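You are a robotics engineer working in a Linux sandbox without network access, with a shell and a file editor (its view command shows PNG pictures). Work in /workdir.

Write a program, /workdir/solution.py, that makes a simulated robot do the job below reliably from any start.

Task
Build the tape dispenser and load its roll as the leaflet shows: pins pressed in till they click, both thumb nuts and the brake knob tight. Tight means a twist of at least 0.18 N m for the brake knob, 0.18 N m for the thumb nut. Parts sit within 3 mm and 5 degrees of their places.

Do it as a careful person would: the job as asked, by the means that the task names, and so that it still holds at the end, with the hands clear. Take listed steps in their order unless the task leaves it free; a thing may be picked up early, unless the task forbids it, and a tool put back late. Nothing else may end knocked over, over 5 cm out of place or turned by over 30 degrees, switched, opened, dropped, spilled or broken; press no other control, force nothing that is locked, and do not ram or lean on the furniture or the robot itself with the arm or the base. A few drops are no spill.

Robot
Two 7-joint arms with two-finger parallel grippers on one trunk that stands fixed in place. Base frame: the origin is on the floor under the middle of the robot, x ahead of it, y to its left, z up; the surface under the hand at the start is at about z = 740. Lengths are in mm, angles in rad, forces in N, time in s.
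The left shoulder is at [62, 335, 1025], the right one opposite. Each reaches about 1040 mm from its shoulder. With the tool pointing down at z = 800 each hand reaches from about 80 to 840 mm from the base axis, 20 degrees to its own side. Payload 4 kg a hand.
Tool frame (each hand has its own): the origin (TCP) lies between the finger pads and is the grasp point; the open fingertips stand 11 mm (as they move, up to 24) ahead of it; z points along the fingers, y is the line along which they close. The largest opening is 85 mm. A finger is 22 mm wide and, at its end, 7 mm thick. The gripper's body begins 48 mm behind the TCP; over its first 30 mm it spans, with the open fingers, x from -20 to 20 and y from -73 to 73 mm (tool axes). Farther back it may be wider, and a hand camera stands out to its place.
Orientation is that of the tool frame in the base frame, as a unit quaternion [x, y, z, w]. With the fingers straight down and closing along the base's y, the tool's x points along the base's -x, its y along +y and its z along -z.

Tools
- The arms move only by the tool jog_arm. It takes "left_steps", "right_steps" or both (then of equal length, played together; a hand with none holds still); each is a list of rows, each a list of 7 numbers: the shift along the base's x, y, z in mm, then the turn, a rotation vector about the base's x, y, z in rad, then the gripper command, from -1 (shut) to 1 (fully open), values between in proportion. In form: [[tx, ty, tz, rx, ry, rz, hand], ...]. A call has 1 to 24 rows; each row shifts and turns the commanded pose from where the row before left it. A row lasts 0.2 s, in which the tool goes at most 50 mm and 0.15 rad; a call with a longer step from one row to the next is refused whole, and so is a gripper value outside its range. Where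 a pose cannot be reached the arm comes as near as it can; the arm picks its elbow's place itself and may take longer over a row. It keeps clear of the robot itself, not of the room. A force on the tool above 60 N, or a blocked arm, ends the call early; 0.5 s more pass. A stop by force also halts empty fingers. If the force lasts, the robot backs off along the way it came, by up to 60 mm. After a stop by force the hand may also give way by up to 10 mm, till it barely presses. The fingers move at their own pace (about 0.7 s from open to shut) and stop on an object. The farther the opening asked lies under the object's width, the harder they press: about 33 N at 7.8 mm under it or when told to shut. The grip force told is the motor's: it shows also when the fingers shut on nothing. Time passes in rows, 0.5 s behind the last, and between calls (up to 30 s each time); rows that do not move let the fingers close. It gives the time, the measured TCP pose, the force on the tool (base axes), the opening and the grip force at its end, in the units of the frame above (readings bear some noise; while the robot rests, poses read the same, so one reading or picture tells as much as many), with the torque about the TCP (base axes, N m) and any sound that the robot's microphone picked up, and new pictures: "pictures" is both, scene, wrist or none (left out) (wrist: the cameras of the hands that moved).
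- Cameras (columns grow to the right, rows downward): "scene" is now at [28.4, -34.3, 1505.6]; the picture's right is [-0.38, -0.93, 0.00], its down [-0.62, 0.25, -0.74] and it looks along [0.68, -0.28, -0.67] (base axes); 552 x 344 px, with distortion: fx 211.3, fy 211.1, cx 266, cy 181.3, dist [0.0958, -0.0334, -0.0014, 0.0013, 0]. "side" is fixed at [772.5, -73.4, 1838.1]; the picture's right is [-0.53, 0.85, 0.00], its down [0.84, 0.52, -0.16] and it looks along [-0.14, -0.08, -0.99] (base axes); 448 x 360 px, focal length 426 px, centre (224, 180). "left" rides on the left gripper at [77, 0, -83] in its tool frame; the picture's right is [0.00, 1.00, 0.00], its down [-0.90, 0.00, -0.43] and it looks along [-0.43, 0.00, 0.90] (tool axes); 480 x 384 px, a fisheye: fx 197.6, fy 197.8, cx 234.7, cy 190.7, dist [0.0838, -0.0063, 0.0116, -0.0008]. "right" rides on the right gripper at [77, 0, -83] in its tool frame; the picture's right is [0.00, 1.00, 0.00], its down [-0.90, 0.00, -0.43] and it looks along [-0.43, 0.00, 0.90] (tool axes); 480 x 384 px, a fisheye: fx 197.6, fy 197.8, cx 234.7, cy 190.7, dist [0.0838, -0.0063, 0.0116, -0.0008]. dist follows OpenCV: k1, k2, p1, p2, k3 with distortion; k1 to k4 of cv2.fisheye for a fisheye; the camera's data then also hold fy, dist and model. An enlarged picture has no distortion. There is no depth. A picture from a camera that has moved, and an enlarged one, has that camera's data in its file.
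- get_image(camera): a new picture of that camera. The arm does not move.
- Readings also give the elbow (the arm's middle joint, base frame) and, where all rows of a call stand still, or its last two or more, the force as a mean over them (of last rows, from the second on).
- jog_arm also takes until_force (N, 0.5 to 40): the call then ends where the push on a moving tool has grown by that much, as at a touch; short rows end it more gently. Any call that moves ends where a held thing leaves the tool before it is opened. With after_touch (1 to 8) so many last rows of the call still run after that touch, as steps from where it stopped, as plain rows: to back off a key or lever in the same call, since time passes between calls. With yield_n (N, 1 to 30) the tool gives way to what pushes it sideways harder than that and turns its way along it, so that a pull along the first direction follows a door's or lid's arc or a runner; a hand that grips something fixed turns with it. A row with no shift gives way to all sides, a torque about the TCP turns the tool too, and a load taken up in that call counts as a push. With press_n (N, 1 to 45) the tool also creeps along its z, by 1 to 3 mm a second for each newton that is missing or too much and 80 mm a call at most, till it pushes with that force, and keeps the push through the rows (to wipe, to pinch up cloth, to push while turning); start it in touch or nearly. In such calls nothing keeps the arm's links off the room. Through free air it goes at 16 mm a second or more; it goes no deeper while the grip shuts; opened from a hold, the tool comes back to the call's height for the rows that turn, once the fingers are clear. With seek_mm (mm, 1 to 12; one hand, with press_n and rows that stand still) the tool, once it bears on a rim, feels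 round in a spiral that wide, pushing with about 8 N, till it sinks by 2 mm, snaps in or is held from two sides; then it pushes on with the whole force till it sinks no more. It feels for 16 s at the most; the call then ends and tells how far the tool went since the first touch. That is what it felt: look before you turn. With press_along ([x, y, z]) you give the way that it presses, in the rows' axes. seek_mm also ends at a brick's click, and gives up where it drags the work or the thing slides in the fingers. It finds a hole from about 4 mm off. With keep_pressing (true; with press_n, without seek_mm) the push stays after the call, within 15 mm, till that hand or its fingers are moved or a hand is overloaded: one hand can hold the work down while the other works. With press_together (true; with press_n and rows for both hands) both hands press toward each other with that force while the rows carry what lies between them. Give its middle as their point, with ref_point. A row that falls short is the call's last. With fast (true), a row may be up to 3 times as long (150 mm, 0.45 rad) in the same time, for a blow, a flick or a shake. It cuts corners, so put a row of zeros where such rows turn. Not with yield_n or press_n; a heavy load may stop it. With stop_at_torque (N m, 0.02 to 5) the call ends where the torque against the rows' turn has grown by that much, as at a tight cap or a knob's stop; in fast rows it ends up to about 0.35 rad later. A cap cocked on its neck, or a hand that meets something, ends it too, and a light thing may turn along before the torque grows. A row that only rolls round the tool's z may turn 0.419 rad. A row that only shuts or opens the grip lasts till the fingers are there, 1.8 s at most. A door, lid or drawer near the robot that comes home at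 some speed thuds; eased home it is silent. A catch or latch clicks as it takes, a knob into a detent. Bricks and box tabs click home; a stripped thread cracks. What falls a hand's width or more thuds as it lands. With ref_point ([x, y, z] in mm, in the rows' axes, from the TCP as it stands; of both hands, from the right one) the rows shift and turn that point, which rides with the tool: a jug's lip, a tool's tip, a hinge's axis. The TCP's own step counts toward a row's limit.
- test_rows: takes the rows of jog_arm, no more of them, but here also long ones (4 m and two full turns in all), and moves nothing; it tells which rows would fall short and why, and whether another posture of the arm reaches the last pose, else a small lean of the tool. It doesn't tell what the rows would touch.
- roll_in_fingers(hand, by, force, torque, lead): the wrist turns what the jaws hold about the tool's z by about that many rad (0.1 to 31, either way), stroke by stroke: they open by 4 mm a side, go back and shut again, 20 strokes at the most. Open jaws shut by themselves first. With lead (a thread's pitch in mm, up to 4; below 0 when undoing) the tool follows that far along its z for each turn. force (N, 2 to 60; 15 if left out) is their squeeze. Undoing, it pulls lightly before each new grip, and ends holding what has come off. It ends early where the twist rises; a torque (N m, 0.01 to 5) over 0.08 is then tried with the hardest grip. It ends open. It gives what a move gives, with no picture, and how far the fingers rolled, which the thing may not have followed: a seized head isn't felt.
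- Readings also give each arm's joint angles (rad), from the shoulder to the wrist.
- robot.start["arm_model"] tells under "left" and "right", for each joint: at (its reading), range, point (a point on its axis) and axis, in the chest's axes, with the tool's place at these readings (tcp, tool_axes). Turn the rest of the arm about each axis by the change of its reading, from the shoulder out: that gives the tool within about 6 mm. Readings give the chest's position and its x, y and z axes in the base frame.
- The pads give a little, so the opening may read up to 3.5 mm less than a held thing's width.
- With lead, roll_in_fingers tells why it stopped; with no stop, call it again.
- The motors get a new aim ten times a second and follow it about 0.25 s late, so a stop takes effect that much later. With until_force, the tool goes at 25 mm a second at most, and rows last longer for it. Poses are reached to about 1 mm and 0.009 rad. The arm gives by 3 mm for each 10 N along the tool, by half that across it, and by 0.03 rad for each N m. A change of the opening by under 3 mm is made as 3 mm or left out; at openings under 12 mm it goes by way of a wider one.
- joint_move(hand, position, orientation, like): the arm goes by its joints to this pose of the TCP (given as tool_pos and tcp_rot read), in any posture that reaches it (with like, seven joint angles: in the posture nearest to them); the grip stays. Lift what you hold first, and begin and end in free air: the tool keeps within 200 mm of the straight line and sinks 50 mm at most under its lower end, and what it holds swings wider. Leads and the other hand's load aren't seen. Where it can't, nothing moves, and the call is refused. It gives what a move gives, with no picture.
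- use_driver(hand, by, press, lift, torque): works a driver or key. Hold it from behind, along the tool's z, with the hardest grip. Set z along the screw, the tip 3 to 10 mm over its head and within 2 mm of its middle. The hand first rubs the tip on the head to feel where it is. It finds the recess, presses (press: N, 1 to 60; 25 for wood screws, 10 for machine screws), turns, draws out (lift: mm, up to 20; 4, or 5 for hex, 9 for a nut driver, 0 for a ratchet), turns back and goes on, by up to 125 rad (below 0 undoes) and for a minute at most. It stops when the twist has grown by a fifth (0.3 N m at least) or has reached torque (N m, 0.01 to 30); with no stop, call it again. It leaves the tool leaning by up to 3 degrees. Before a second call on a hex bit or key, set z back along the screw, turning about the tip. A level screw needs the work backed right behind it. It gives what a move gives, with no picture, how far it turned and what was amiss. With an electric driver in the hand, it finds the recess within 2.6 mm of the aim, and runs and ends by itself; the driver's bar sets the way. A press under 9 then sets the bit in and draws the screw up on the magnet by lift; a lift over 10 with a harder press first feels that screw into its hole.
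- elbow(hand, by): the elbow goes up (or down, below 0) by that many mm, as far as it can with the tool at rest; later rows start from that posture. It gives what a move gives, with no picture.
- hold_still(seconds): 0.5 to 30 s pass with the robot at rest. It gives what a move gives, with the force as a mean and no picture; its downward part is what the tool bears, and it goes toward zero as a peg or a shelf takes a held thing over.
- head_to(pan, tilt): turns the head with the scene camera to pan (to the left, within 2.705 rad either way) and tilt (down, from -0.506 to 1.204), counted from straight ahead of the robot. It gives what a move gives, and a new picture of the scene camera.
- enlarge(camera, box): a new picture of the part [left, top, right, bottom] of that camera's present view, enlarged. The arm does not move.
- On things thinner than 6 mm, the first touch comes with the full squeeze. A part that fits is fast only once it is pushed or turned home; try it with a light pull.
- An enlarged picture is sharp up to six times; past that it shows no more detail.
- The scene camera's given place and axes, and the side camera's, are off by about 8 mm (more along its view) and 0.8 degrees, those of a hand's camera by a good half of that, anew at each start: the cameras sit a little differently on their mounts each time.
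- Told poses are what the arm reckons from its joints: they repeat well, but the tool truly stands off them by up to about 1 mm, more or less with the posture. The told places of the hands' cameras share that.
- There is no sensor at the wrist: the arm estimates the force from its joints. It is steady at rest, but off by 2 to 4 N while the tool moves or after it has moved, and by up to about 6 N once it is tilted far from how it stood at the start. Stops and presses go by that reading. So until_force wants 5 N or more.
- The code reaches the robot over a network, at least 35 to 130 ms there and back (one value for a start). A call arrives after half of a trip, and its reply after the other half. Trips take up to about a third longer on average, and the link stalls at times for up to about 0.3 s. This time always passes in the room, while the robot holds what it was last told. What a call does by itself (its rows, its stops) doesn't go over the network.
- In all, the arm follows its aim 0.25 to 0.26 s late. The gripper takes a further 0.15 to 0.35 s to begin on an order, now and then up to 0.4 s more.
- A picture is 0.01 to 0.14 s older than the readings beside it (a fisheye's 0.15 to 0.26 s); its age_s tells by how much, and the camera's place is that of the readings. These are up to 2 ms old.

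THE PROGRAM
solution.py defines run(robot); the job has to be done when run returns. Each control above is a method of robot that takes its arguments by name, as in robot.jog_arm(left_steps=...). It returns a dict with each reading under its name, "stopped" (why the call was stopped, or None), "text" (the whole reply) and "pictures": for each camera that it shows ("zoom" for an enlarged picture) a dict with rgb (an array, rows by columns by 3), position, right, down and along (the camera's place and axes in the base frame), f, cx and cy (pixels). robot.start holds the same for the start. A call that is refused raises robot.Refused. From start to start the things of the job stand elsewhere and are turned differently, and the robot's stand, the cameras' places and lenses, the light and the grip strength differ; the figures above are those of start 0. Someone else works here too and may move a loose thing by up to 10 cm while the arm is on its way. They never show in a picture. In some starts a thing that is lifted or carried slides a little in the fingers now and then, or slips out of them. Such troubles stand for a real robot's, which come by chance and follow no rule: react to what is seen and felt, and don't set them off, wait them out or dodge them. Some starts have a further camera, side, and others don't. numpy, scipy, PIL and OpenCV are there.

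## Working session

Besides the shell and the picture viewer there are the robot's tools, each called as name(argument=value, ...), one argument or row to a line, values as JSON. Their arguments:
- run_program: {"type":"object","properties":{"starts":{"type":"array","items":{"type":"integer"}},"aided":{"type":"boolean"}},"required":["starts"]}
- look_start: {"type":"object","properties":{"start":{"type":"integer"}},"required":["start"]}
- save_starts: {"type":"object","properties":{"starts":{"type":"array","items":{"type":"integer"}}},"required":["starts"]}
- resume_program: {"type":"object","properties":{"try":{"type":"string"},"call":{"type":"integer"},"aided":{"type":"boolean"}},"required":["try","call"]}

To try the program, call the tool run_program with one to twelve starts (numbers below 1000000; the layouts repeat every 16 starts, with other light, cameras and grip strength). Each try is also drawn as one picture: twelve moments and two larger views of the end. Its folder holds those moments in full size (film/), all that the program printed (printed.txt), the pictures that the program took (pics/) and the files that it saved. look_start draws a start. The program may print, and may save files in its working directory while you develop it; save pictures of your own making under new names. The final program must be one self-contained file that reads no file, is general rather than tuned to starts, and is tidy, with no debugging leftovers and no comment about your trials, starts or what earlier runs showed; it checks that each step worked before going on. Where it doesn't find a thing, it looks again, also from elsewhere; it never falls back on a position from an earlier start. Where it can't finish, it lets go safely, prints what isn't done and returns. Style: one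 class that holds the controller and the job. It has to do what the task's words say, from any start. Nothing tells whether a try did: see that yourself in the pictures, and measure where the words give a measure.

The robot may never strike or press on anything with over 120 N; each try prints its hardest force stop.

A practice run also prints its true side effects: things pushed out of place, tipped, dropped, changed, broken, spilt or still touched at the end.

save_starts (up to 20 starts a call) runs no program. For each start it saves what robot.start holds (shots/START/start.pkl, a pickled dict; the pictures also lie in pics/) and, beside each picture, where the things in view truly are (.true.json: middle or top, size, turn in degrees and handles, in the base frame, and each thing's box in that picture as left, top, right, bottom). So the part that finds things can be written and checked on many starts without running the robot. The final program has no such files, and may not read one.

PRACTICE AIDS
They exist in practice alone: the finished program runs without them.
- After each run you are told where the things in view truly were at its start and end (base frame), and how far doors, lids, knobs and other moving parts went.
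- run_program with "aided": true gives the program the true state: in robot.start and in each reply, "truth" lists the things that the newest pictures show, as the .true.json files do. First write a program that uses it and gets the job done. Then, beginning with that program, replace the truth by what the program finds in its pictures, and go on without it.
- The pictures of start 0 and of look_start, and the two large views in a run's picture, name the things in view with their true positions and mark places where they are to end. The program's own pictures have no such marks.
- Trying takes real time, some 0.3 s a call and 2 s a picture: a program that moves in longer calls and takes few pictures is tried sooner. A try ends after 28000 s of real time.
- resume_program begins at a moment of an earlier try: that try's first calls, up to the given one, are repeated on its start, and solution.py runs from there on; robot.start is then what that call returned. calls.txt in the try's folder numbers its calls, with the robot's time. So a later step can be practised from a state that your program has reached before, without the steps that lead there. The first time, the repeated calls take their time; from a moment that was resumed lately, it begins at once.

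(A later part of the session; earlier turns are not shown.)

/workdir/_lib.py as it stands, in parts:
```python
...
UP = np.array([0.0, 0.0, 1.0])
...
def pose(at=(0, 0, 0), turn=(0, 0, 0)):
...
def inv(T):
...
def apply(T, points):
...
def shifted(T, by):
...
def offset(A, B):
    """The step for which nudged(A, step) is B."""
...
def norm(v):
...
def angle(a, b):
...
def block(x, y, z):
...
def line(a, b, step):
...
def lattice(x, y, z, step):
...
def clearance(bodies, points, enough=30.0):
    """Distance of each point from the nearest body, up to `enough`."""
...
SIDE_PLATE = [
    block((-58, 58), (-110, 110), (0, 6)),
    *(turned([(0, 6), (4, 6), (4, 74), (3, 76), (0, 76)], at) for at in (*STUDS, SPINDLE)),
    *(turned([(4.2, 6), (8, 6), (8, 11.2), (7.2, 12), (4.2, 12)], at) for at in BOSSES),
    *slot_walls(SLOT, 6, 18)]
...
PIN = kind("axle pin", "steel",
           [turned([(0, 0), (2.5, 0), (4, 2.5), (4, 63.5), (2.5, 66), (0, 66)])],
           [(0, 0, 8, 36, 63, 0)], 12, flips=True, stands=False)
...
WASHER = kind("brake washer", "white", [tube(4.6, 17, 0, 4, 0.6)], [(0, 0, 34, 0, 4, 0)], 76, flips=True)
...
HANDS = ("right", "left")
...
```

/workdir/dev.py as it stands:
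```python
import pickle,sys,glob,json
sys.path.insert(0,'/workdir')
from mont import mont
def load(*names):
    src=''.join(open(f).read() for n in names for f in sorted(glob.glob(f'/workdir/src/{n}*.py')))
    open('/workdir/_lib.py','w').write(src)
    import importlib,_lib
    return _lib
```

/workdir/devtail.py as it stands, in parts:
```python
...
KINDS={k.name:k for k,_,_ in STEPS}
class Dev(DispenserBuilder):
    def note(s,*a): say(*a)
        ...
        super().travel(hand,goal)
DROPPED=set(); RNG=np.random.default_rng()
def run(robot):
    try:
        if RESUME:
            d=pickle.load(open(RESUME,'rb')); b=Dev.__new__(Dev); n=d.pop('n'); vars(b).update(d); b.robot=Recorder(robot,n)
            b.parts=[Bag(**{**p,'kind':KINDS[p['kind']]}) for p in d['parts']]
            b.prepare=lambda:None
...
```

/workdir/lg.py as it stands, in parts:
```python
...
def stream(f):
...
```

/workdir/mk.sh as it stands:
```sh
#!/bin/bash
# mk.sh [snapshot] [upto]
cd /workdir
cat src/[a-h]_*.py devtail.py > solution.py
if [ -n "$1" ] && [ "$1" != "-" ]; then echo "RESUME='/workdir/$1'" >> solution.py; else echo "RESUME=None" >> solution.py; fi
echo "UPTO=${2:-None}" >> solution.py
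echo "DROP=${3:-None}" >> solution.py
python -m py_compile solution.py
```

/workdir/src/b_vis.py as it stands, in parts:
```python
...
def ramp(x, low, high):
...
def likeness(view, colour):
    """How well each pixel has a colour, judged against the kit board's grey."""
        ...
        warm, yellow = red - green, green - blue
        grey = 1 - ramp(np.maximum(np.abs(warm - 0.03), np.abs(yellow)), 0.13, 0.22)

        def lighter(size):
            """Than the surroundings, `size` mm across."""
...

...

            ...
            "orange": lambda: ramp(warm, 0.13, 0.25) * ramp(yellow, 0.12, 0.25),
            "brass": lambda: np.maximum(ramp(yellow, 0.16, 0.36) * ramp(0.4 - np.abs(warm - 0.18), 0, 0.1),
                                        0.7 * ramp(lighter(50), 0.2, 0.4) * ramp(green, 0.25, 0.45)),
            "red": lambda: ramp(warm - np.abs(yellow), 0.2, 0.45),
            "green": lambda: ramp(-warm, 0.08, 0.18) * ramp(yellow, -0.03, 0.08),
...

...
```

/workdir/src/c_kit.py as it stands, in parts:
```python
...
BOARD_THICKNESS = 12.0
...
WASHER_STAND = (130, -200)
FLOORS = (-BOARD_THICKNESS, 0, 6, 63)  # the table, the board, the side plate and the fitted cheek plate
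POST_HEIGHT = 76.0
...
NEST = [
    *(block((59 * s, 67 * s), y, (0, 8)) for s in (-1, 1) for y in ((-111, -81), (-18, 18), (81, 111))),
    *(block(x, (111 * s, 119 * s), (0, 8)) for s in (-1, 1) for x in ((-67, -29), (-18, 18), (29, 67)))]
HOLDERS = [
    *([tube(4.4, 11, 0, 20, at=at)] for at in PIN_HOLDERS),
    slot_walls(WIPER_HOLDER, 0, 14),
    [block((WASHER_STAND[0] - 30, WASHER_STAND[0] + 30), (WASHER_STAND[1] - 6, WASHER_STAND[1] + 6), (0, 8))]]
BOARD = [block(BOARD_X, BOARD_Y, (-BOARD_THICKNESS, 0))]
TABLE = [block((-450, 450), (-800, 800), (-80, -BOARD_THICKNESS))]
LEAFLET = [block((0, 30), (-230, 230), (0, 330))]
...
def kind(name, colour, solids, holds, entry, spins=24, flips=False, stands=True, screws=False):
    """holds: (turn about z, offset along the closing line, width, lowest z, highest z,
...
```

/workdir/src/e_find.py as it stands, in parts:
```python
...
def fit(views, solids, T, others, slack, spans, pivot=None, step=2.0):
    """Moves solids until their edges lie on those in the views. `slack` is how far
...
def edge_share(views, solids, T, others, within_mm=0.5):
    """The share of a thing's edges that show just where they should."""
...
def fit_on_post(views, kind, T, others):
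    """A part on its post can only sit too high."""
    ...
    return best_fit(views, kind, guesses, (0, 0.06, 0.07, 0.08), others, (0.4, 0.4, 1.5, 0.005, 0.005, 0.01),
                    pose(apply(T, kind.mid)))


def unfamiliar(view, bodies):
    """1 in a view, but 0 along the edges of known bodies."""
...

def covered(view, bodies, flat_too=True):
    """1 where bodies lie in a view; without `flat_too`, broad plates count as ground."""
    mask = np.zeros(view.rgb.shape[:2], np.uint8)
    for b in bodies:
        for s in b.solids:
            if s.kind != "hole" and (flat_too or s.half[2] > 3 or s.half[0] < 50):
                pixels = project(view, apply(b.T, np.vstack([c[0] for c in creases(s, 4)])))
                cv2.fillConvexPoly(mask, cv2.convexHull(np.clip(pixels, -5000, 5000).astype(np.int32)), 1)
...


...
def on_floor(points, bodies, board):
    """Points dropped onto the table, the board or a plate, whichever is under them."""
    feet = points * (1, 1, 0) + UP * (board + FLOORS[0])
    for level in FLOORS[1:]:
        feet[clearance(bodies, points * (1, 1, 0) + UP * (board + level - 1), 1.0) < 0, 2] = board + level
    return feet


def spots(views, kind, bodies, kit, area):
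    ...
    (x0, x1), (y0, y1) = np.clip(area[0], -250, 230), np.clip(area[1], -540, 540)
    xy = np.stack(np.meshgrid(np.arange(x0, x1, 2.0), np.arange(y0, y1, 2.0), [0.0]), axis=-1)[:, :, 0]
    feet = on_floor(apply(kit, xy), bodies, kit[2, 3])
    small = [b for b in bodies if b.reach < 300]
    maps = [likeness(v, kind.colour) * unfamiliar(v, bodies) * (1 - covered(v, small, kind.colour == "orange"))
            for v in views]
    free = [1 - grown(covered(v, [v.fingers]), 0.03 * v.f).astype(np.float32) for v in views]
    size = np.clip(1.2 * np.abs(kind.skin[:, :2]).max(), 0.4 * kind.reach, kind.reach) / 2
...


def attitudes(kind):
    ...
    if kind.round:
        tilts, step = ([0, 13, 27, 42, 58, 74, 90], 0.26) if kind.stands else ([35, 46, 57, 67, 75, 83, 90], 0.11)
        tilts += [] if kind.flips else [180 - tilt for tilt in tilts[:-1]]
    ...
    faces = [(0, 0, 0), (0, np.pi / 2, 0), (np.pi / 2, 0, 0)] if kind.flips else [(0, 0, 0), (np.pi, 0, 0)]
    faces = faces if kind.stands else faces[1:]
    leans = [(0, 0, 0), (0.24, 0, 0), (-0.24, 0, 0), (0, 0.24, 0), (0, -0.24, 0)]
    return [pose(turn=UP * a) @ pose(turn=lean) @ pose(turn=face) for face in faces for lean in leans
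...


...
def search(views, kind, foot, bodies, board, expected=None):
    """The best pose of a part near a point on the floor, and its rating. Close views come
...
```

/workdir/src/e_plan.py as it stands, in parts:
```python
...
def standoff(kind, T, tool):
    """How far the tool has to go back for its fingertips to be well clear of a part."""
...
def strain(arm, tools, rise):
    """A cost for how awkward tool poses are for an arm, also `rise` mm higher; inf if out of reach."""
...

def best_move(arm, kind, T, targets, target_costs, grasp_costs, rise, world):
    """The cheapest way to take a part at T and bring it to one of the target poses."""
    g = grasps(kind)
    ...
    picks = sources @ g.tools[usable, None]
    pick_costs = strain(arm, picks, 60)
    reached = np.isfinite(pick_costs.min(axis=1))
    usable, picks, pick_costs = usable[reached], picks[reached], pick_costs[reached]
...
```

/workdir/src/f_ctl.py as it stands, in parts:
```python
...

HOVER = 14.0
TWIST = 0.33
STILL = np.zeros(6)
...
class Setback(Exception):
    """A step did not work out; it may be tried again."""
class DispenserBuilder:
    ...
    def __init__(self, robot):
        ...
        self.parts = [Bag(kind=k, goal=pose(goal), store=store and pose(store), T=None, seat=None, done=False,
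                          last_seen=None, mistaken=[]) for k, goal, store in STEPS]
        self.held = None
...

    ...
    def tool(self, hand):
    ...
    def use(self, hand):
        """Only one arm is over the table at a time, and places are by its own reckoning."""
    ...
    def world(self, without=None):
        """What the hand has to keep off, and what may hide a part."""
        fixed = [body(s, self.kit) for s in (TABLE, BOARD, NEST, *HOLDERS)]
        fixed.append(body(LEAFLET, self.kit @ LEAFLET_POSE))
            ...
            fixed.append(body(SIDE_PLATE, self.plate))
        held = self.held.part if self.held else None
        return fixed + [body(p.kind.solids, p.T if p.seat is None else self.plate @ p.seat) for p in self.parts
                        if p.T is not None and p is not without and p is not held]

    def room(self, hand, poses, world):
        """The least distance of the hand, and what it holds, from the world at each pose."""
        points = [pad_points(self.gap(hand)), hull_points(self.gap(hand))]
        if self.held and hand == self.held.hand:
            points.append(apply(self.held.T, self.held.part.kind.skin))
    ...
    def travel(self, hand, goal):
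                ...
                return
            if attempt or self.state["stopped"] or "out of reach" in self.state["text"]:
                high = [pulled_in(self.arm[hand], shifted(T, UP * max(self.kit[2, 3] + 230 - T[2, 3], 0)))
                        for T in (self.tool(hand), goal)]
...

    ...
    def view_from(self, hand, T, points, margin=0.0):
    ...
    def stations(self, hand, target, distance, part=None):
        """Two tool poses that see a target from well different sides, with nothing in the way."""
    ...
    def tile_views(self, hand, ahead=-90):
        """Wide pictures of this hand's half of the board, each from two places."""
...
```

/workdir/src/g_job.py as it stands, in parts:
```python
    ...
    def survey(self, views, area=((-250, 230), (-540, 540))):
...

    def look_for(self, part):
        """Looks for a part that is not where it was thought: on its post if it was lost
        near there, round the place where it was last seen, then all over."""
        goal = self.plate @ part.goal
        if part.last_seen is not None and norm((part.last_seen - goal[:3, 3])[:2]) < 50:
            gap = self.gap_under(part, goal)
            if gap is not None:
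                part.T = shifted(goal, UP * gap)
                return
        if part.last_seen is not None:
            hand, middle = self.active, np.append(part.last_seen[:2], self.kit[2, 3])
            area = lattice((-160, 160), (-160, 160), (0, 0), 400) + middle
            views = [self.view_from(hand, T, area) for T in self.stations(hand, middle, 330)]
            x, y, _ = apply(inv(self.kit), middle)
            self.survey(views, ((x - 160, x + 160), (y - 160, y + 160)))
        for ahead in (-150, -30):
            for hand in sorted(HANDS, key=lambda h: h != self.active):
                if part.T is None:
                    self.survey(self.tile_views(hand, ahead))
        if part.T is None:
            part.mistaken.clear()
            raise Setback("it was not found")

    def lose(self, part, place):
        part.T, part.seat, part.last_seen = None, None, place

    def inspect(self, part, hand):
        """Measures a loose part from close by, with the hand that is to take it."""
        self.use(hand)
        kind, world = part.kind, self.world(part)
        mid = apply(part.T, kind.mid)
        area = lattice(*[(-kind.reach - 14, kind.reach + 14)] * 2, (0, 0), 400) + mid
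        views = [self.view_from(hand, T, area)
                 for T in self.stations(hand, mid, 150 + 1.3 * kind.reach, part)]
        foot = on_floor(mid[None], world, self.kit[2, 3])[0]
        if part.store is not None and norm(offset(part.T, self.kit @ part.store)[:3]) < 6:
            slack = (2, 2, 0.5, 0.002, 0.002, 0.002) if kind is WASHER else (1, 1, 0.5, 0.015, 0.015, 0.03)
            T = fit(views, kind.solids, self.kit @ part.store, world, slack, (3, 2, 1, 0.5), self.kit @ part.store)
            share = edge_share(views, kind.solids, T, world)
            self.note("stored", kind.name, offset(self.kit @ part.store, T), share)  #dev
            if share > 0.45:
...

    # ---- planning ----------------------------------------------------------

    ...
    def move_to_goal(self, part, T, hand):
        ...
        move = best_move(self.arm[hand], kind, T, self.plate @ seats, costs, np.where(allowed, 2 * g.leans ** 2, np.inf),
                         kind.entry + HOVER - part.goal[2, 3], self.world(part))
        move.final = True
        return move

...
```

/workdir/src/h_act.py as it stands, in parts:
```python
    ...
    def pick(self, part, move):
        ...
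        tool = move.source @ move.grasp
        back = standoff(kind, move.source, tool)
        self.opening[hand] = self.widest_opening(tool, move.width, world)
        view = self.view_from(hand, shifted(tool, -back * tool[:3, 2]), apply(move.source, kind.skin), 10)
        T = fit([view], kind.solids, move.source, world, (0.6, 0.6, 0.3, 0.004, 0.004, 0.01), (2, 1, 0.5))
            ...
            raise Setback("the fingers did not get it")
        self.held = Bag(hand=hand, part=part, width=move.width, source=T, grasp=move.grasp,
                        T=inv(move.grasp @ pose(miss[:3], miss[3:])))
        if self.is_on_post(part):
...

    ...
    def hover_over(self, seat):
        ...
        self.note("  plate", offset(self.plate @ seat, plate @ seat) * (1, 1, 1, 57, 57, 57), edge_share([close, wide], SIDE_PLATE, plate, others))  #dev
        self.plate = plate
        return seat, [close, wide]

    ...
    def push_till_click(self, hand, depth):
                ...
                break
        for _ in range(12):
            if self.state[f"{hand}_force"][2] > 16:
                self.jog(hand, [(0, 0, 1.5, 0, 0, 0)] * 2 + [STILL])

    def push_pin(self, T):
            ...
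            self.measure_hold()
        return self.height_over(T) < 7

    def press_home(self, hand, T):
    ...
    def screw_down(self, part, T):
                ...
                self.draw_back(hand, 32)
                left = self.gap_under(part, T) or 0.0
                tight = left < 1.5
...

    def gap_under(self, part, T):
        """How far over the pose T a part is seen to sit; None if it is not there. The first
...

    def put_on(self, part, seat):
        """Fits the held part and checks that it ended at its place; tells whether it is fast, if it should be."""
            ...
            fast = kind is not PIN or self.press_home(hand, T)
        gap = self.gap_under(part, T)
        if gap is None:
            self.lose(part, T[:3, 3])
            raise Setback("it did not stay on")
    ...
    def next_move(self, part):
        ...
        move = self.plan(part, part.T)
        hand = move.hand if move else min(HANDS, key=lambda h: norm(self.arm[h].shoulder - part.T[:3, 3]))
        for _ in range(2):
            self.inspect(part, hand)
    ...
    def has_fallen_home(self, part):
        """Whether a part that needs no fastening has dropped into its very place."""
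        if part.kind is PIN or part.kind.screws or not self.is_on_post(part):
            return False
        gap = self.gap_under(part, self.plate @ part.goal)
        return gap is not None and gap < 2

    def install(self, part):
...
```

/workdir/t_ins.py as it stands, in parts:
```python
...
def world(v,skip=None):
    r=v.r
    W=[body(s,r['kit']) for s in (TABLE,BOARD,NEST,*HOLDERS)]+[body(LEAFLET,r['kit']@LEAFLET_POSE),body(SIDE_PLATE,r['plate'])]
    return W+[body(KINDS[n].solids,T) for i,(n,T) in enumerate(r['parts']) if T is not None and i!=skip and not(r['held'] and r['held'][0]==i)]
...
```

View /workdir/pics/a.png

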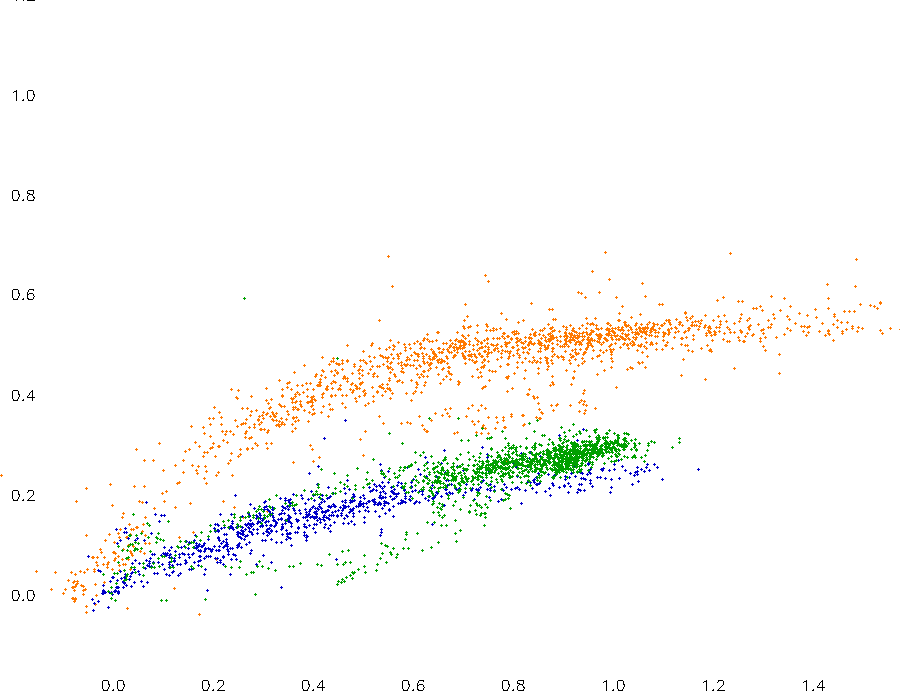

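```bash
cd /workdir && cp -r src src_015 && cat sub.py && python - <<'E'
from sub import sub
sub('src/b_vis.py',
('''            "brass": lambda: np.maximum(ramp(yellow, 0.16, 0.36) * ramp(0.4 - np.abs(warm - 0.18), 0, 0.1),
                                        0.7 * ramp(lighter(50), 0.2, 0.4) * ramp(green, 0.25, 0.45)),
''','''            "brass": lambda: np.maximum(ramp(yellow, 0.16, 0.36) * ramp(warm, -0.15, -0.05),
                                        0.7 * ramp(lighter(50), 0.2, 0.4) * ramp(green, 0.25, 0.45)) * not_orange,
'''),
('''        grey = 1 - ramp(np.maximum(np.abs(warm - 0.03), np.abs(yellow)), 0.13, 0.22)
''','''        grey = 1 - ramp(np.maximum(np.abs(warm - 0.03), np.abs(yellow)), 0.13, 0.22)
        not_orange = ramp(0.24 + 0.2 * np.minimum(yellow, 1) - warm, 0, 0.06)
'''))
sub('src/c_kit.py',
('FLOORS = (-BOARD_THICKNESS, 0, 6, 63)  # the table, the board, the side plate and the fitted cheek plate',
 'FLOORS = (-BOARD_THICKNESS, 0, 6, 39, 61, 63)  # table, board, side plate; hub, roll and cheek plate once fitted'),
('''TABLE = [block''','''LETTERING = [block((x, x + 2.7), (293, 407), (-1, 0)) for x in (-141, -135.7)]
TABLE = [block'''))
sub('src/e_find.py',
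('''def covered(view, bodies, flat_too=True):
    """1 where bodies lie in a view; without `flat_too`, broad plates count as ground."""
    mask = np.zeros(view.rgb.shape[:2], np.uint8)
    for b in bodies:
        for s in b.solids:
            if s.kind != "hole" and (flat_too or s.half[2] > 3 or s.half[0] < 50):
''','''def covered(view, bodies, but=lambda b, s: False):
    """1 where bodies lie in a view, but for some of their solids."""
    mask = np.zeros(view.rgb.shape[:2], np.uint8)
    for b in bodies:
        for s in b.solids:
            if s.kind != "hole" and not but(b, s):
'''),
('''    """Points dropped onto the table, the board or a plate, whichever is under them."""
    feet = points * (1, 1, 0) + UP * (board + FLOORS[0])
    for level in FLOORS[1:]:
        feet[clearance(bodies, points * (1, 1, 0) + UP * (board + level - 1), 1.0) < 0, 2] = board + level
''','''    """Points dropped onto the highest floor that is under them."""
    feet = points * (1, 1, 0) + UP * (board + FLOORS[0])
    for level in board + np.array(FLOORS[1:]):
        solid = clearance(bodies, points * (1, 1, 0) + UP * (level - 1), 1.0) < 0
        feet[solid & (level < np.maximum(points[..., 2], board) + 6), 2] = level
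'''),
('''np.arange(y0, y1, 2.0), [0.0]), axis=-1)[:, :, 0]
''','''np.arange(y0, y1, 2.0), [100.0]), axis=-1)[:, :, 0]
'''),
('''    maps = [likeness(v, kind.colour) * unfamiliar(v, bodies) * (1 - covered(v, small, kind.colour == "orange"))
            for v in views]
''','''
    def floor(b, s):
        return kind.colour != "orange" and s.half[0] > 40 and (s.half[2] <= 3 or b.T[2, 3] > kit[2, 3] + 8)

    maps = [likeness(v, kind.colour) * unfamiliar(v, bodies) * (1 - covered(v, small, floor)) for v in views]
'''),
('''([0, 13, 27, 42, 58, 74, 90], 0.26) if kind.stands else ([35, 46, 57, 67, 75, 83, 90], 0.11)''',
 '''([0, 13, 27, 42, 58, 74, 90], 0.26) if kind.stands else ([*range(0, 68, 11), 75, 83, 90], 0.11)'''),
('''    faces = faces if kind.stands else faces[1:]
''',''),
)
sub('src/f_ctl.py',
('(TABLE, BOARD, NEST, *HOLDERS)]','(TABLE, BOARD, LETTERING, NEST, *HOLDERS)]'),
('last_seen=None, mistaken=[])','last_seen=None, mistaken=[], tried=[])'))
sub('t_ins.py',('(TABLE,BOARD,NEST,*HOLDERS)','(TABLE,BOARD,LETTERING,NEST,*HOLDERS)'))
E
cat t_sur.py t_pin.py t_pin2.py t_plan.py
```

```text
def sub(p,*pairs):
    s=open(p).read()
    for a,b in pairs:
        assert a in s,(p,a)
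        s=s.replace(a,b)
    open(p,'w').write(s)
from lg import *
load('a','b','c','d','e','f','g'); import importlib,_lib; importlib.reload(_lib)
from _lib import *
import time, lg
for n in ('body','finger_solids','PALM','make_view'): setattr(lg,n,getattr(_lib,n))
def truth(d):
    t={}
    for n,k,r in stream(d+'/log.pkl'):
        if r.get('time') and r['time']>80: break
        for x in r.get('truth') or []: t[x['name']]=x
    return t
def builder(d):
    start=next(stream(d+'/log.pkl'))[2]; start['pictures']={h:None for h in HANDS}
    b=DispenserBuilder(Bag(start=start)); sn=pickle.load(open(d+'/snap0.pkl','rb')); b.kit,b.plate,b.active=sn['kit'],sn['plate'],sn['active']; b.note=lambda *a:None
    return b,sn
if __name__=='__main__':
  for d in sys.argv[1:]:
    b,sn=builder(d); V=[v for v in views(d) if v.n<=sn['n']]
    V=[v for v in V if v.hand=='right'][-4:]+[v for v in V if v.hand=='left'][-4:]
    for p in b.parts:
        if p.store is not None: p.T=b.kit@p.store
    sc=[]; s0=_lib.search
    def sr(v,k,*a,**kw):
        r=s0(v,k,*a,**kw); sc.append((k.name.split()[-1][:4]+k.name[0],round(r[1],2))); return r
    _lib.search=sr; t=time.time(); b.survey(V); _lib.search=s0
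    tr=truth(d); o=''
    for p in b.parts:
        if p.store is None:
            if p.T is None: o+=f' {p.kind.name}:MISSING'; continue
            m=apply(p.T,p.kind.mid); c=[x for n,x in tr.items() if p.kind.name.split()[-1] in n and (p.kind.name.split()[-1]!='roller' or p.kind.name.split()[0] in n) and (p.kind is not ROLL or 'tape' in n) and (p.kind is not CHEEK or 'cheek' in n)]
            if not c: o+=f' {p.kind.name}:?'; continue
            x=min(c,key=lambda x:norm(x['centre']-m)); tl=np.degrees(angle(p.T[:3,2],UP))
            o+=f" {p.kind.name.split()[-1][:4]}:{norm(x['centre']-m):.0f}"+(f"({tl:.0f}/{x['tilt']})" if min(tl,180-tl)>4 or x['tilt']>4 else '')
    print(d[-10:],round(time.time()-t),o,'\n     ',' '.join(f'{a}{b}' for a,b in sc),flush=True)
from t_ins import *
out=[]
for s,ns,i in ((0,(129,136),0),(1,(124,130),0),(1,(173,180),0),(6,(123,130),0),(13,(160,166),1),(7,(304,312),7)):
    V=[v for v in views(f'runs/014_start{s}') if ns[0]<=v.n<=ns[1]]
    r=V[0].r; print(s,[v.n for v in V],[j for j,(n,T) in enumerate(r['parts']) if T is None]); i=[j for j,(n,T) in enumerate(r['parts']) if T is None][0]
    k=KINDS[r['parts'][i][0]]; W=world(V[0],i); kit=r['kit']
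    c=apply(inv(kit),on_level(V[0],V[0].size/2,kit[2,3])); t=time.time()
    F=spots(V,k,W,kit,((c[0]-160,c[0]+160),(c[1]-160,c[1]+160))); res=[]
    for f in F[:4]:
        T,sc=search(V,k,f,W,kit[2,3]); res.append((sc,T)); print('  ',f,apply(T,k.mid),round(sc,2),np.degrees(angle(T[:3,2],UP)).round())
    print('  t',time.time()-t); T=max(res,key=lambda r:r[0])[1]
    small=[b for b in W if b.reach<300]; v=V[0]
    m=likeness(v,k.colour)*unfamiliar(v,W)*(1-covered(v,small,False))*(1-grown(covered(v,[v.fingers]),.03*v.f))
    out+=[draw(v,[(k.solids,T)]),np.dstack([m*255]*3).astype(np.uint8)]
mont(out,'pics/a.png',4)
from t_ins import *
out=[]
for s,true in ((1,(541,10,758)),(1,(471,-177,756)),(6,(600,63,762)),(13,(600,12,762))):
    A=views(f'runs/014_start{s}'); true=np.array(true,float)
    V=[v for v in A if v.n>(170 if true[0]==471 else 124 if s!=13 else 160) and (true[0]!=541 or v.n<150) and v.scale>1.7 and not v.r['held'] and within(v,project(v,true),70)]
    print(s,[(v.n,round(v.scale,1)) for v in V]); V=V[:2]
    if not V: continue
    r=V[0].r; i=1 if s==13 else 0; k=PIN; W=world(V[0],i); kit=r['kit']
    t=time.time(); T,sc=search(V,k,on_floor(true[None]+(3,3,0),W,kit[2,3])[0],W,kit[2,3],r["parts"][i][1]); print('  ',apply(T,k.mid),round(sc,2),np.degrees(angle(T[:3,2],UP)).round(),time.time()-t,edge_share(V,k.solids,T,W))
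    out+=[draw(v,[(k.solids,T)]) for v in V]
mont(out,'pics/a.png',4)
from dev import *
load('a','b','c','d','e','f','g')
from _lib import *
import time
np.set_printoptions(precision=2,suppress=True,linewidth=150)
KINDS={k.name:k for k,_,_ in STEPS}
def restore(f):
    d=pickle.load(open(f,'rb')); b=DispenserBuilder.__new__(DispenserBuilder); vars(b).update(d)
    b.parts=[Bag(**{**p,'kind':KINDS[p['kind']]}) for p in d['parts']]; b.note=lambda *a:None
    return b
def chain(b,p):
    o=''
    for i in range(4):
        m=b.plan(p,p.T)
        if m is None: return o+'FAIL'
        l=[np.degrees(angle((T@m.grasp)[:3,2],-UP)) for T in (m.source,m.target)]
        o+=f"{m.hand[0].upper()}{m.cost:.1f}"+(f"({l[0]:.0f},{l[1]:.0f})" if max(l)>3 else '')+('' if m.final else '>')
        p.T=m.target; b.active=m.hand
        if m.final: return o
    return o+'LOOP'
if __name__=='__main__':
  rng=np.random.default_rng(int(sys.argv[1])); N=int(sys.argv[2])
  for i in map(int,sys.argv[3:]):
    n=0; t=time.time(); fails=0
    while n<N:
        b=restore(f'runs/014_start{rng.choice([4,11])}/snap{i}.pkl'); p=b.parts[i]; k=p.kind; W=b.world(p)
        face=[(0,np.pi/2,0),(np.pi,0,0),(0,0,0)][rng.integers(1 if k is PIN else 3)] if k.round else (np.pi/2,0,0) if k is WIPER else [(0,np.pi/2,0),(np.pi/2,0,0),(0,0,0)][rng.integers(3)] if k is HAND_GRIP else [(0,0,0),(np.pi,0,0)][rng.integers(2)]
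        if k is WASHER: face=(0,0,0)
        if k is HUB and face[1]: continue
        xy=(rng.uniform(-200,150),rng.uniform(-250,250),30)
        T=levelled(k,b.kit@pose(xy,UP*rng.uniform(0,7))@pose(turn=face)@pose(-k.mid),W,b.kit[2,3])
        if clearance(W,apply(T,k.bulk)).min()<-0.5: continue
        n+=1; p.T=T; o=chain(b,p); fails+='FAIL' in o or 'LOOP' in o
        print(k.name,apply(inv(b.kit)@T,k.mid).round(),np.degrees(angle(T[:3,2],UP)).round(),o,flush=True)
    print('==',k.name,fails,'/',N,round((time.time()-t)/N,1),'s')
```

```bash
cd /workdir && python - <<'E'
from sub import sub
s=open('src/g_job.py').read()
a=s.index('    def look_for'); b=s.index('    # ---- planning')
s=s[:a]+'''    def look_for(self, part):
        """Looks for a part that is not where it was thought: on its post, in its holder,
        along the way on which it was lost, then all over."""
        goal = self.plate @ part.goal
        if part.trail and norm((part.trail[-1] - goal[:3, 3])[:2]) < 50:
            gap = self.gap_under(part, goal)
            if gap is not None:
                part.T = shifted(goal, UP * gap)
                return
        if part.store is not None and self.is_in_store(part, self.close_views(part, self.kit @ part.store)):
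            return
        for place in line(*part.trail[::-1], 120) if part.trail else ():
            if part.T is None:
                middle = np.append(place[:2], self.kit[2, 3])
                area = lattice((-160, 160), (-160, 160), (0, 0), 400) + middle
                hand = self.hand_for(middle)
                views = [self.view_from(hand, T, area) for T in self.stations(hand, middle, 330)]
                x, y, _ = apply(inv(self.kit), middle)
                self.survey(views, ((x - 160, x + 160), (y - 160, y + 160)))
        for ahead in (-150, -30):
            for hand in sorted(HANDS, key=lambda h: h != self.active):
                if part.T is None:
                    self.survey(self.tile_views(hand, ahead))
        if part.T is None:
            part.mistaken.clear()
            raise Setback("it was not found")

    def lose(self, part, first, last):
        """Notes that a part went astray somewhere between two points."""
        part.T, part.seat, part.trail, part.tried = None, None, [first, last], []

    def hand_for(self, point):
        return min(HANDS, key=lambda h: norm(self.arm[h].shoulder - point) + 120 * (h != self.active))

    def close_views(self, part, T, hand=None):
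        """Two pictures, from different sides, of the place where a part would be at a pose."""
        kind, mid = part.kind, apply(T, part.kind.mid)
        hand = hand or self.hand_for(mid)
        area = lattice(*[(-kind.reach - 14, kind.reach + 14)] * 2, (0, 0), 400) + mid
        return [self.view_from(hand, station, area) for station in self.stations(hand, mid, 150 + 1.3 * kind.reach, part)]

    def is_in_store(self, part, views):
        """Whether the views show a part where the kit holds it; if so, notes just how it sits."""
        store, world = self.kit @ part.store, self.world(part)
        slack = (2, 2, 0.5, 0.002, 0.002, 0.002) if part.kind is WASHER else (1, 1, 0.5, 0.015, 0.015, 0.03)
        T = fit(views, part.kind.solids, store, world, slack, (3, 2, 1, 0.5), store)
        share = edge_share(views, part.kind.solids, T, world)
        self.note("stored", part.kind.name, offset(store, T), share)  #dev
        if share > 0.5:
            part.T = T
        return share > 0.5

    def inspect(self, part, hand):
        """Measures a loose part from close by, with the hand that is to take it. The more
        often it could not be taken there, the more clearly it has to show."""
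        self.use(hand)
        views, world = self.close_views(part, part.T, hand), self.world(part)
        if part.store is not None and norm((part.T - self.kit @ part.store)[:2, 3]) < 6 and self.is_in_store(part, views):
            return
        foot = on_floor(apply(part.T, [part.kind.mid]), world, self.kit[2, 3])[0]
        T, score = search(views, part.kind, foot, world, self.kit[2, 3], part.T)
        self.note("inspected", part.kind.name, offset(part.T, T)[:3] if T is not None else None, score, np.degrees(angle(T[:3, 2], UP)) if T is not None else None)  #dev
        if score < 0.52 + 0.03 * len(part.tried):
            part.mistaken.append(foot)
            self.lose(part, foot, foot)
            raise Setback("it is not where it was seen")
        part.T = T

    def gap_under(self, part, T, glance=False):
        """How far over the pose T a part is seen to sit on its post; None if it is not there.
        With `glance`, a look from where the hand is does if it shows the part fully seated."""
        kind, hand = part.kind, self.active
        for quick in (True, False)[not glance:]:
            views = ([self.view_from(hand, self.tool(hand), apply(T, kind.skin), 12)] if quick else
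                     self.close_views(part, T, hand))
            world = self.world(part)
            seen = fit_on_post(views, kind, T, world)
            share = min(edge_share([view], kind.solids, seen, world) for view in views)
            self.note("  sits", offset(T, seen) * (1, 1, 1, 57, 57, 57), share)  #dev
            if share > 0.55 and not (quick and seen[2, 3] - T[2, 3] > 1.5):
                return seen[2, 3] - T[2, 3]
        return None

'''+s[b:]
open('src/g_job.py','w').write(s)
sub('src/g_job.py',
('''                         kind.entry + HOVER - part.goal[2, 3], self.world(part))''','''                         kind.entry + HOVER - part.goal[2, 3], self.world(part), part.tried)'''),
('''                             self.world(part))
            move.final = False''','''                             self.world(part), part.tried)
            move.final = False'''))
sub('src/e_find.py',
('''                    pose(apply(T, kind.mid)))
''','''                    pose(apply(T, kind.mid)))[0]
'''))
sub('src/e_plan.py',
('''rise, world):
    """The cheapest way to take a part at T and bring it to one of the target poses."""''','''rise, world, tried):
    """The cheapest way to take a part at T and bring it to one of the target poses,
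    if possible with the tool turned unlike in the `tried` poses."""'''),
('''    pick_costs = strain(arm, picks, 60)
''','''    pick_costs = strain(arm, picks, 60) + sum(np.abs(picks - old)[..., :3, :3].max(axis=(2, 3)) < 0.3 for old in tried)
'''))
sub('src/f_ctl.py',
('last_seen=None, mistaken','trail=[], mistaken'),
('''                return
            if attempt or self.state["stopped"]''','''                return
            if "force" in (self.state["stopped"] or "") or norm(self.state[f"{hand}_force"]) > 14:
                raise Setback("something is in the way")
            if attempt or self.state["stopped"]'''))
s=open('src/h_act.py').read()
a=s.index('    def gap_under'); b=s.index('    def put_on')
open('src/h_act.py','w').write(s[:a]+s[b:])
sub('src/h_act.py',
('''        held = self.held
        if held and self.gap(held.hand) < max(held.width - 5, 0.35 * held.width):
            self.held = None
            self.lose(held.part, self.tool(held.hand)[:3, 3])
            raise Setback("it left the fingers")
''','''        held = self.held
        if held:
            before, held.place = held.place, self.held_pose()[:3, 3]
            if self.gap(held.hand) < max(held.width - 5, 0.35 * held.width):
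                self.held = None
                self.lose(held.part, before, held.place)
                raise Setback("it left the fingers")
'''),
('''        back = standoff(kind, move.source, tool)
''','''        back = standoff(kind, move.source, tool)
        part.tried.append(tool)
'''),
('''        self.held = Bag(hand=hand, part=part, width=move.width, source=T, grasp=move.grasp,
''','''        part.tried.clear()
        self.held = Bag(hand=hand, part=part, width=move.width, source=T, place=T[:3, 3], grasp=move.grasp,
'''),
('''        self.plate = plate
        return seat''','''        if edge_share([close, wide], SIDE_PLATE, plate, others) < 0.35:
            raise Setback("the side plate does not show where it should")
        self.plate = plate
        return seat'''),
('''        return self.height_over(T) < 7
''','''        miss = offset(T, self.held_pose())
        return norm(miss[:2]) < 2 and -2 < miss[2] < 7
'''),
('''self.gap_under(part, T) or 0.0''','''self.gap_under(part, T, glance=True) or 0.0'''),
('''        gap = self.gap_under(part, T)
        if gap is None:
            self.lose(part, T[:3, 3])''','''        gap = self.gap_under(part, T, glance=True)
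        if gap is None:
            self.lose(part, T[:3, 3], T[:3, 3])'''),
('''        hand = move.hand if move else min(HANDS, key=lambda h: norm(self.arm[h].shoulder - part.T[:3, 3]))
''','''        hand = move.hand if move else self.hand_for(part.T[:3, 3])
'''),
('''        """Whether a part that needs no fastening has dropped into its very place."""
        if part.kind is PIN or part.kind.screws or not self.is_on_post(part):
            return False
        gap = self.gap_under(part, self.plate @ part.goal)
        return gap is not None and gap < 2
''','''        """Whether a part has dropped into its very place; a pin that stands in its boss is pressed in."""
        if part.kind.screws or not self.is_on_post(part):
            return False
        T, self.clicked = self.plate @ part.goal, False
        gap = self.gap_under(part, T)
        if gap is not None and part.kind is PIN:
            if not self.press_home(self.active, T):
                raise Setback("it did not click")
            gap = self.gap_under(part, T, glance=True)
        return gap is not None and gap < 2
'''),
('''        for _ in range(12):
            try:
                if part.T is None:''','''        for _ in range(ATTEMPTS):
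            try:
                if part.T is None:'''))
sub('src/f_ctl.py',('HOVER = 14.0\n','ATTEMPTS = 12\nHOVER = 14.0\n'))
sub('devtail.py',
('''            b.parts=[Bag(**{**p,'kind':KINDS[p['kind']]}) for p in d['parts']]
''','''            b.parts=[Bag(**{'trail':[],'tried':[],**p,'kind':KINDS[p['kind']]}) for p in d['parts']]
            if robot.start['time']>b.state['time']+1:
                b.state.update(robot.start); h=min(HANDS,key=lambda h:b.gap(h)); b.use=b.use
                if h!=b.active: b.reckoning[b.active]=b.kit,b.plate; b.kit,b.plate=b.reckoning[h]; b.active=h
                p=[p for p in b.parts if not p.done][0]; b.lose(p,p.T[:3,3],b.tool(h)[:3,3]); b.opening[h]=0; b.draw_back(h,40)
'''),
('DROPPED=set()','ATTEMPTS=6; DROPPED=set()'))
E
./mk.sh; export OMP_NUM_THREADS=1; python t_sur.py runs/014_start* runs/015_start* 2>&1 | cut -c1-250
```

```text
Still running in the background as job /tmp/bash_jobs.1000/7f04a4fe3363 (pid 5901).
```

```bash
cat /tmp/bash_jobs.1000/7f04a4fe3363/stdout /tmp/bash_jobs.1000/7f04a4fe3363/stderr
```

```text
014_start0 46  roll:1 roll:1 grip:1 plat:1 nut:1 nut:63 hub:1 roll:1 coll:1 knob:1 
      platc0.8 rollt0.87 hubr0.82 griph0.73 rollp0.82 knobb0.92 rollg0.7 nutt0.79 nutt0.79 collb0.91
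014_start1 50  roll:5 roll:3 grip:2(90/90) plat:3 nut:1 nut:228 hub:2(14/12) roll:1 coll:1 knob:1 
      platc0.73 rollt0.85 hubr0.7 griph0.71 rollp0.67 knobb0.89 rollg0.63 nutt0.79 nutt0.73 collb0.91
14_start11 60  roll:1 roll:1 grip:1(12/12) plat:1(9/8) nut:305 nut:1 hub:1 roll:1 coll:1 knob:1 
      platc0.2 platc0.83 rollt0.84 hubr0.77 griph0.86 rollp0.77 knobb0.88 rollg0.65 nutt0.81 nutt0.72 collb0.89
14_start12 50  roll:1 roll:2 grip:2(11/12) plat:0 nut:116(0/62) nut:1(57/62) hub:1 roll:1 coll:1(90/90) knob:2 
      platc0.9 rollt0.88 hubr0.86 griph0.75 rollp0.74 knobb0.91 rollg0.66 nutt0.67 nutt0.65 collb0.82
14_start13 44  roll:2 roll:2 grip:2(90/90) plat:2 nut:1 nut:102 hub:2(13/12) roll:1 coll:2 knob:1 
      platc0.92 rollt0.89 hubr0.74 griph0.91 rollp0.81 knobb0.9 rollg0.67 nutt0.82 nutt0.74 collb0.86
014_start4 49  roll:1 roll:1 grip:1 plat:1 nut:1 nut:170 hub:1 roll:1(12/13) coll:1 knob:1 
      platc0.92 rollt0.75 hubr0.8 griph0.81 rollp0.82 knobb0.88 rollg0.7 nutt0.78 nutt0.71 collb0.9
014_start6 49  roll:3(90/90) roll:3 grip:3(15/14) plat:2 nut:2 nut:71 hub:2(14/14) roll:1(13/13) coll:2 knob:1 
      platc0.87 rollt0.82 hubr0.8 griph0.67 rollp0.78 knobb0.83 rollg0.66 nutt0.76 nutt0.7 collb0.89
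014_start7 49  roll:1 roll:2 grip:2(15/15) plat:1 nut:2 nut:293(90/0) hub:1 roll:1 coll:1 knob:1 
      platc0.79 rollt0.81 hubr0.9 griph0.7 rollp0.84 knobb0.94 rollg0.67 nutt0.78 nutt0.81 collb0.75
15_start18 49  roll:2 roll:3 grip:2 plat:2 nut:108 nut:2 hub:0 roll:1 coll:1 knob:1 
      platc0.82 rollt0.89 hubr0.86 griph0.71 rollp0.67 knobb0.9 rollg0.68 nutt0.86 nutt0.74 collb0.9
15_start21 60  roll:1 roll:1 grip:1 plat:1 nut:155 nut:2 hub:1 roll:1 coll:1 knob:2 
      platc0.87 rollt0.81 hubr0.79 griph0.62 griph0.37 griph0.22 griph0.26 rollp0.76 knobb0.83 rollg0.76 nutt0.7 nutt0.68 collb0.86
15_start24 50  roll:1 roll:2 grip:3 plat:3 nut:1 nut:151 hub:2 roll:1(11/11) coll:2 knob:1 
      platc0.87 rollt0.78 hubr0.8 griph0.79 rollp0.83 knobb0.92 rollg0.62 nutt0.85 nutt0.69 collb0.85
15_start25 54  roll:1 roll:1 grip:1(14/13) plat:0 nut:2 nut:93(31/0) hub:1 roll:1 coll:2 knob:1 
      platc0.9 rollt0.86 hubr0.88 griph0.76 rollp0.76 knobb0.9 rollg0.76 nutt0.78 nutt0.63 collb0.92
15_start26 47  roll:1 roll:1 grip:1(15/15) plat:1 nut:0 nut:104 hub:1 roll:0 coll:1 knob:1 
      platc0.88 rollt0.86 hubr0.82 griph0.64 rollp0.64 knobb0.83 rollg0.59 nutt0.76 nutt0.7 collb0.82
15_start28 54  roll:1 roll:1 grip:1(12/12) plat:1 nut:115(8/62) nut:2(90/62) hub:0 roll:1 coll:1(90/90) knob:1 
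      platc0.98 rollt0.91 hubr0.85 griph0.82 rollp0.85 knobb0.88 rollg0.67 nutt0.65 nutt0.69 collb0.81
15_start30 55  roll:0 roll:1 grip:1 plat:0 nut:1 nut:109 hub:0 roll:0(11/11) coll:1 knob:1 
      platc0.9 rollt0.73 hubr0.82 griph0.82 rollp0.43 rollp0.76 knobb0.9 rollg0.71 nutt0.79 nutt0.81 collb0.87
15_start31 51  roll:5(11/0) roll:1 grip:1 plat:1 nut:174 nut:1 hub:0 roll:1 coll:1 knob:1 
      platc0.89 rollt0.82 hubr0.79 griph0.81 rollp0.7 knobb0.86 rollg0.61 nutt0.77 nutt0.69 collb0.85
```

```bash
cd /workdir && for s in 18 21 25 28 30 31; do echo "## $s"; grep -n "== step\|FIXTURE\|left the fingers\|STEP FAILED" runs/015_start$s/notes.txt | cut -c1-110 | awk '/== step/{st=$3" "$4" "$5} !/== step/{print st" | "$0}'; done
```

```text
## 18
1 axle pin | 33:  ! FIXTURE DROP 2 28 [-89.77 260.65  62.22]
1 axle pin | 34:  !! it left the fingers 104
1 axle pin | 104:  !!! STEP FAILED 1
12 brake collar | 180:  ! FIXTURE DROP 42 50 [ 14.72 -89.49 111.89]
12 brake collar | 181:  !! it left the fingers 376
12 brake collar | 197:  !!! STEP FAILED 12
## 21
0 axle pin | 10:  ! FIXTURE DROP 26 27 [-37.01  30.38  25.97]
1 axle pin | 55:  ! FIXTURE DROP 22 28 [-37.3   77.4   70.94]
1 axle pin | 56:  !! it left the fingers 141
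1 axle pin | 392:  !! it left the fingers 742
1 axle pin | 397:  !!! STEP FAILED 1
9 brake washer | 415:  ! FIXTURE DROP 30 31 [ -0.11 -52.48 108.83]
9 brake washer | 416:  !! it left the fingers 783
10 roll hub | 534:  ! FIXTURE DROP 9 29 [-134.45 -124.3   117.39]
10 roll hub | 536:  !! it left the fingers 983
10 roll hub | 1019:  !!! STEP FAILED 10
## 25
3 pressure roller | 83:  ! FIXTURE DROP 14 33 [ 64.64  -3.3  123.26]
3 pressure roller | 85:  !! it left the fingers 195
5 tape wiper | 137:  ! FIXTURE DROP 14 36 [-53.68 237.07  83.42]
5 tape wiper | 138:  !! it left the fingers 291
5 tape wiper | 160:  !!! STEP FAILED 5
10 roll hub | 193:  ! FIXTURE DROP 10 29 [ -76.51 -173.91  117.98]
10 roll hub | 195:  !! it left the fingers 663
## 28
0 axle pin | 10:  ! FIXTURE DROP 8 27 [-75.71 152.47  72.32]
0 axle pin | 11:  !! it left the fingers 71
0 axle pin | 96:  !!! STEP FAILED 0
9 brake washer | 114:  ! FIXTURE DROP 20 31 [  46.21 -104.34  115.95]
9 brake washer | 116:  !! it left the fingers 266
13 brake knob | 209:  ! FIXTURE DROP 20 23 [  0.88 -52.05 104.59]
13 brake knob | 210:  !! it left the fingers 443
## 30
0 axle pin | 10:  ! FIXTURE DROP 0 27 [-89.15 200.28  44.67]
0 axle pin | 11:  !! it left the fingers 71
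0 axle pin | 64:  !!! STEP FAILED 0
9 brake washer | 96:  ! FIXTURE DROP 13 31 [  90.87 -155.92  116.49]
9 brake washer | 100:  !! it left the fingers 267
## 31
5 tape wiper | 120:  ! FIXTURE DROP 29 36 [ 1.3  97.94 83.86]
5 tape wiper | 121:  !! it left the fingers 235
```

```bash
cd /workdir && python - <<'E'
from sub import sub
sub('devtail.py',('''    try:
        if RESUME:
''','''    global RESUME,UPTO
    try:
        if RESUME and RESUME.endswith('auto'):
            RESUME,UPTO=min(pickle.load(open('/workdir/resume.pkl','rb')),key=lambda e:abs(e[0]-robot.start['time'])+norm(np.array(e[1])-robot.start['left_tool_pos']))[2:]
        if RESUME:
'''))
E
cat > mkres.py <<'E'
from lg import *
out=[]
for a in sys.argv[1:]:
    run,step,n=a.split(':'); d='/workdir/runs/'+run
    L=[r for _,_,r in stream(d+'/log.pkl') if 'refused' not in r]; r=L[int(n)]
    out.append((r['time'],r['left_tool_pos'],f'{d}/snap{step}.pkl',int(step)+1)); print(out[-1],r['left_finger_gap'],r['right_finger_gap'])
pickle.dump(out,open('resume.pkl','wb'))
E
python mkres.py 015_start18:1:104 015_start18:12:376 015_start21:1:141 015_start25:5:291 015_start28:0:71 015_start30:0:71 015_start31:5:235; ./mk.sh auto; sed -n 70,73p runs/015_start30/calls.txt | cut -c1-150
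```

```text
(184.7, [510.0, 315.8, 882.8], '/workdir/runs/015_start18/snap1.pkl', 2) 0.0 85.1
(847.0, [380.8, 469.2, 1030.4], '/workdir/runs/015_start18/snap12.pkl', 13) 16.0 0.0
(261.5, [562.0, 32.1, 890.7], '/workdir/runs/015_start21/snap1.pkl', 2) 0.0 85.1
(501.6, [546.3, 192.6, 891.0], '/workdir/runs/015_start25/snap5.pkl', 6) 0.0 36.0
(135.2, [524.2, 157.6, 890.8], '/workdir/runs/015_start28/snap0.pkl', 1) 0.0 85.2
(141.6, [510.1, 105.2, 863.8], '/workdir/runs/015_start30/snap0.pkl', 1) 0.0 85.3
(392.3, [650.4, 103.5, 891.4], '/workdir/runs/015_start31/snap5.pkl', 6) 0.0 85.2
70 140.2 s jog_arm
71 141.6 s jog_arm
72 143.3 s jog_arm
73 145.2 s jog_arm
```

resume_program(
  try="015_start21",
  call=141,
  aided=true,
)

```text
start 21: the program ran to its end; ended at 263 s after 1 calls; force stops 0; side effects: none; picture: runs/016_start21/film.png
truly, at the start (base frame, mm): brake washer middle [730.0, -245.0, 762.0], turned -90.0 degrees; roll hub middle [457.0, -174.0, 774.0], turned 146.0 degrees; new tape roll middle [518.0, -428.0, 776.0], turned 171.0 degrees; brake collar middle [632.0, -404.0, 758.0], turned -159.0 degrees; pressure roller middle [590.0, 145.0, 774.0], turned -90.0 degrees; guide roller middle [565.0, 302.0, 774.0], turned 75.0 degrees; tape wiper middle [510.0, 285.0, 777.0], turned -90.0 degrees; hand grip middle [638.0, 363.0, 778.0], turned 90.0 degrees; cheek plate middle [694.0, 224.0, 762.0], turned 87.0 degrees; brake knob middle [680.0, -194.0, 761.0], turned -16.0 degrees; axle pin middle [510.0, 155.0, 785.0], turned -90.0 degrees; thumb nut middle [610.0, -302.0, 759.0], turned 83.0 degrees; axle pin middle [510.0, 215.0, 785.0], turned -90.0 degrees; thumb nut middle [702.0, -426.0, 759.0], turned 175.0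 degrees; side plate middle [600.0, -45.0, 790.0], turned -90.0 degrees; tape dispenser kit board middle [620.0, -45.0, 756.0], turned -90.0 degrees
truly, at the end (base frame, mm): brake washer middle [730.0, -245.0, 762.0], turned -90.0 degrees; roll hub middle [457.0, -174.0, 774.0], turned 146.0 degrees; new tape roll middle [518.0, -428.0, 776.0], turned 171.0 degrees; brake collar middle [632.0, -404.0, 758.0], turned -159.0 degrees; pressure roller middle [590.0, 145.0, 774.0], turned -90.0 degrees; guide roller middle [565.0, 302.0, 774.0], turned 75.0 degrees; tape wiper middle [510.0, 285.0, 777.0], turned -90.0 degrees; hand grip middle [638.0, 363.0, 778.0], turned 90.0 degrees; cheek plate middle [694.0, 224.0, 762.0], turned 87.0 degrees; brake knob middle [680.0, -194.0, 761.0], turned -16.0 degrees; axle pin middle [563.0, -16.0, 787.0], turned -104.0 degrees; thumb nut middle [610.0, -302.0, 759.0], turned 83.0 degrees; axle pin middle [562.0, 32.0, 793.0], turned -105.0 degrees; thumb nut middle [702.0, -426.0, 759.0], turned 175.0 degrees; side plate middle [600.0, -45.0, 790.0], turned -90.0 degrees; tape dispenser kit board middle [620.0, -45.0, 756.0], turned -90.0 degrees
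Traceback (most recent call last):
  File "solution.py", line 1941, in run
    b.build()
    ~~~~~~~^^
  File "solution.py", line 1857, in build
    self.snapshot(part)  #dev
    ~~~~~~~~~~~~~^^^^^^
  File "solution.py", line 1903, in snapshot
    pickle.dump(d,open(f'snap{i}.pkl','wb'))
    ~~~~~~~~~~~^^^^^^^^^^^^^^^^^^^^^^^^^^^^^
_pickle.PicklingError: Can't pickle <class '<run_path>.Dev'>: import of module '<run_path>' failed
```

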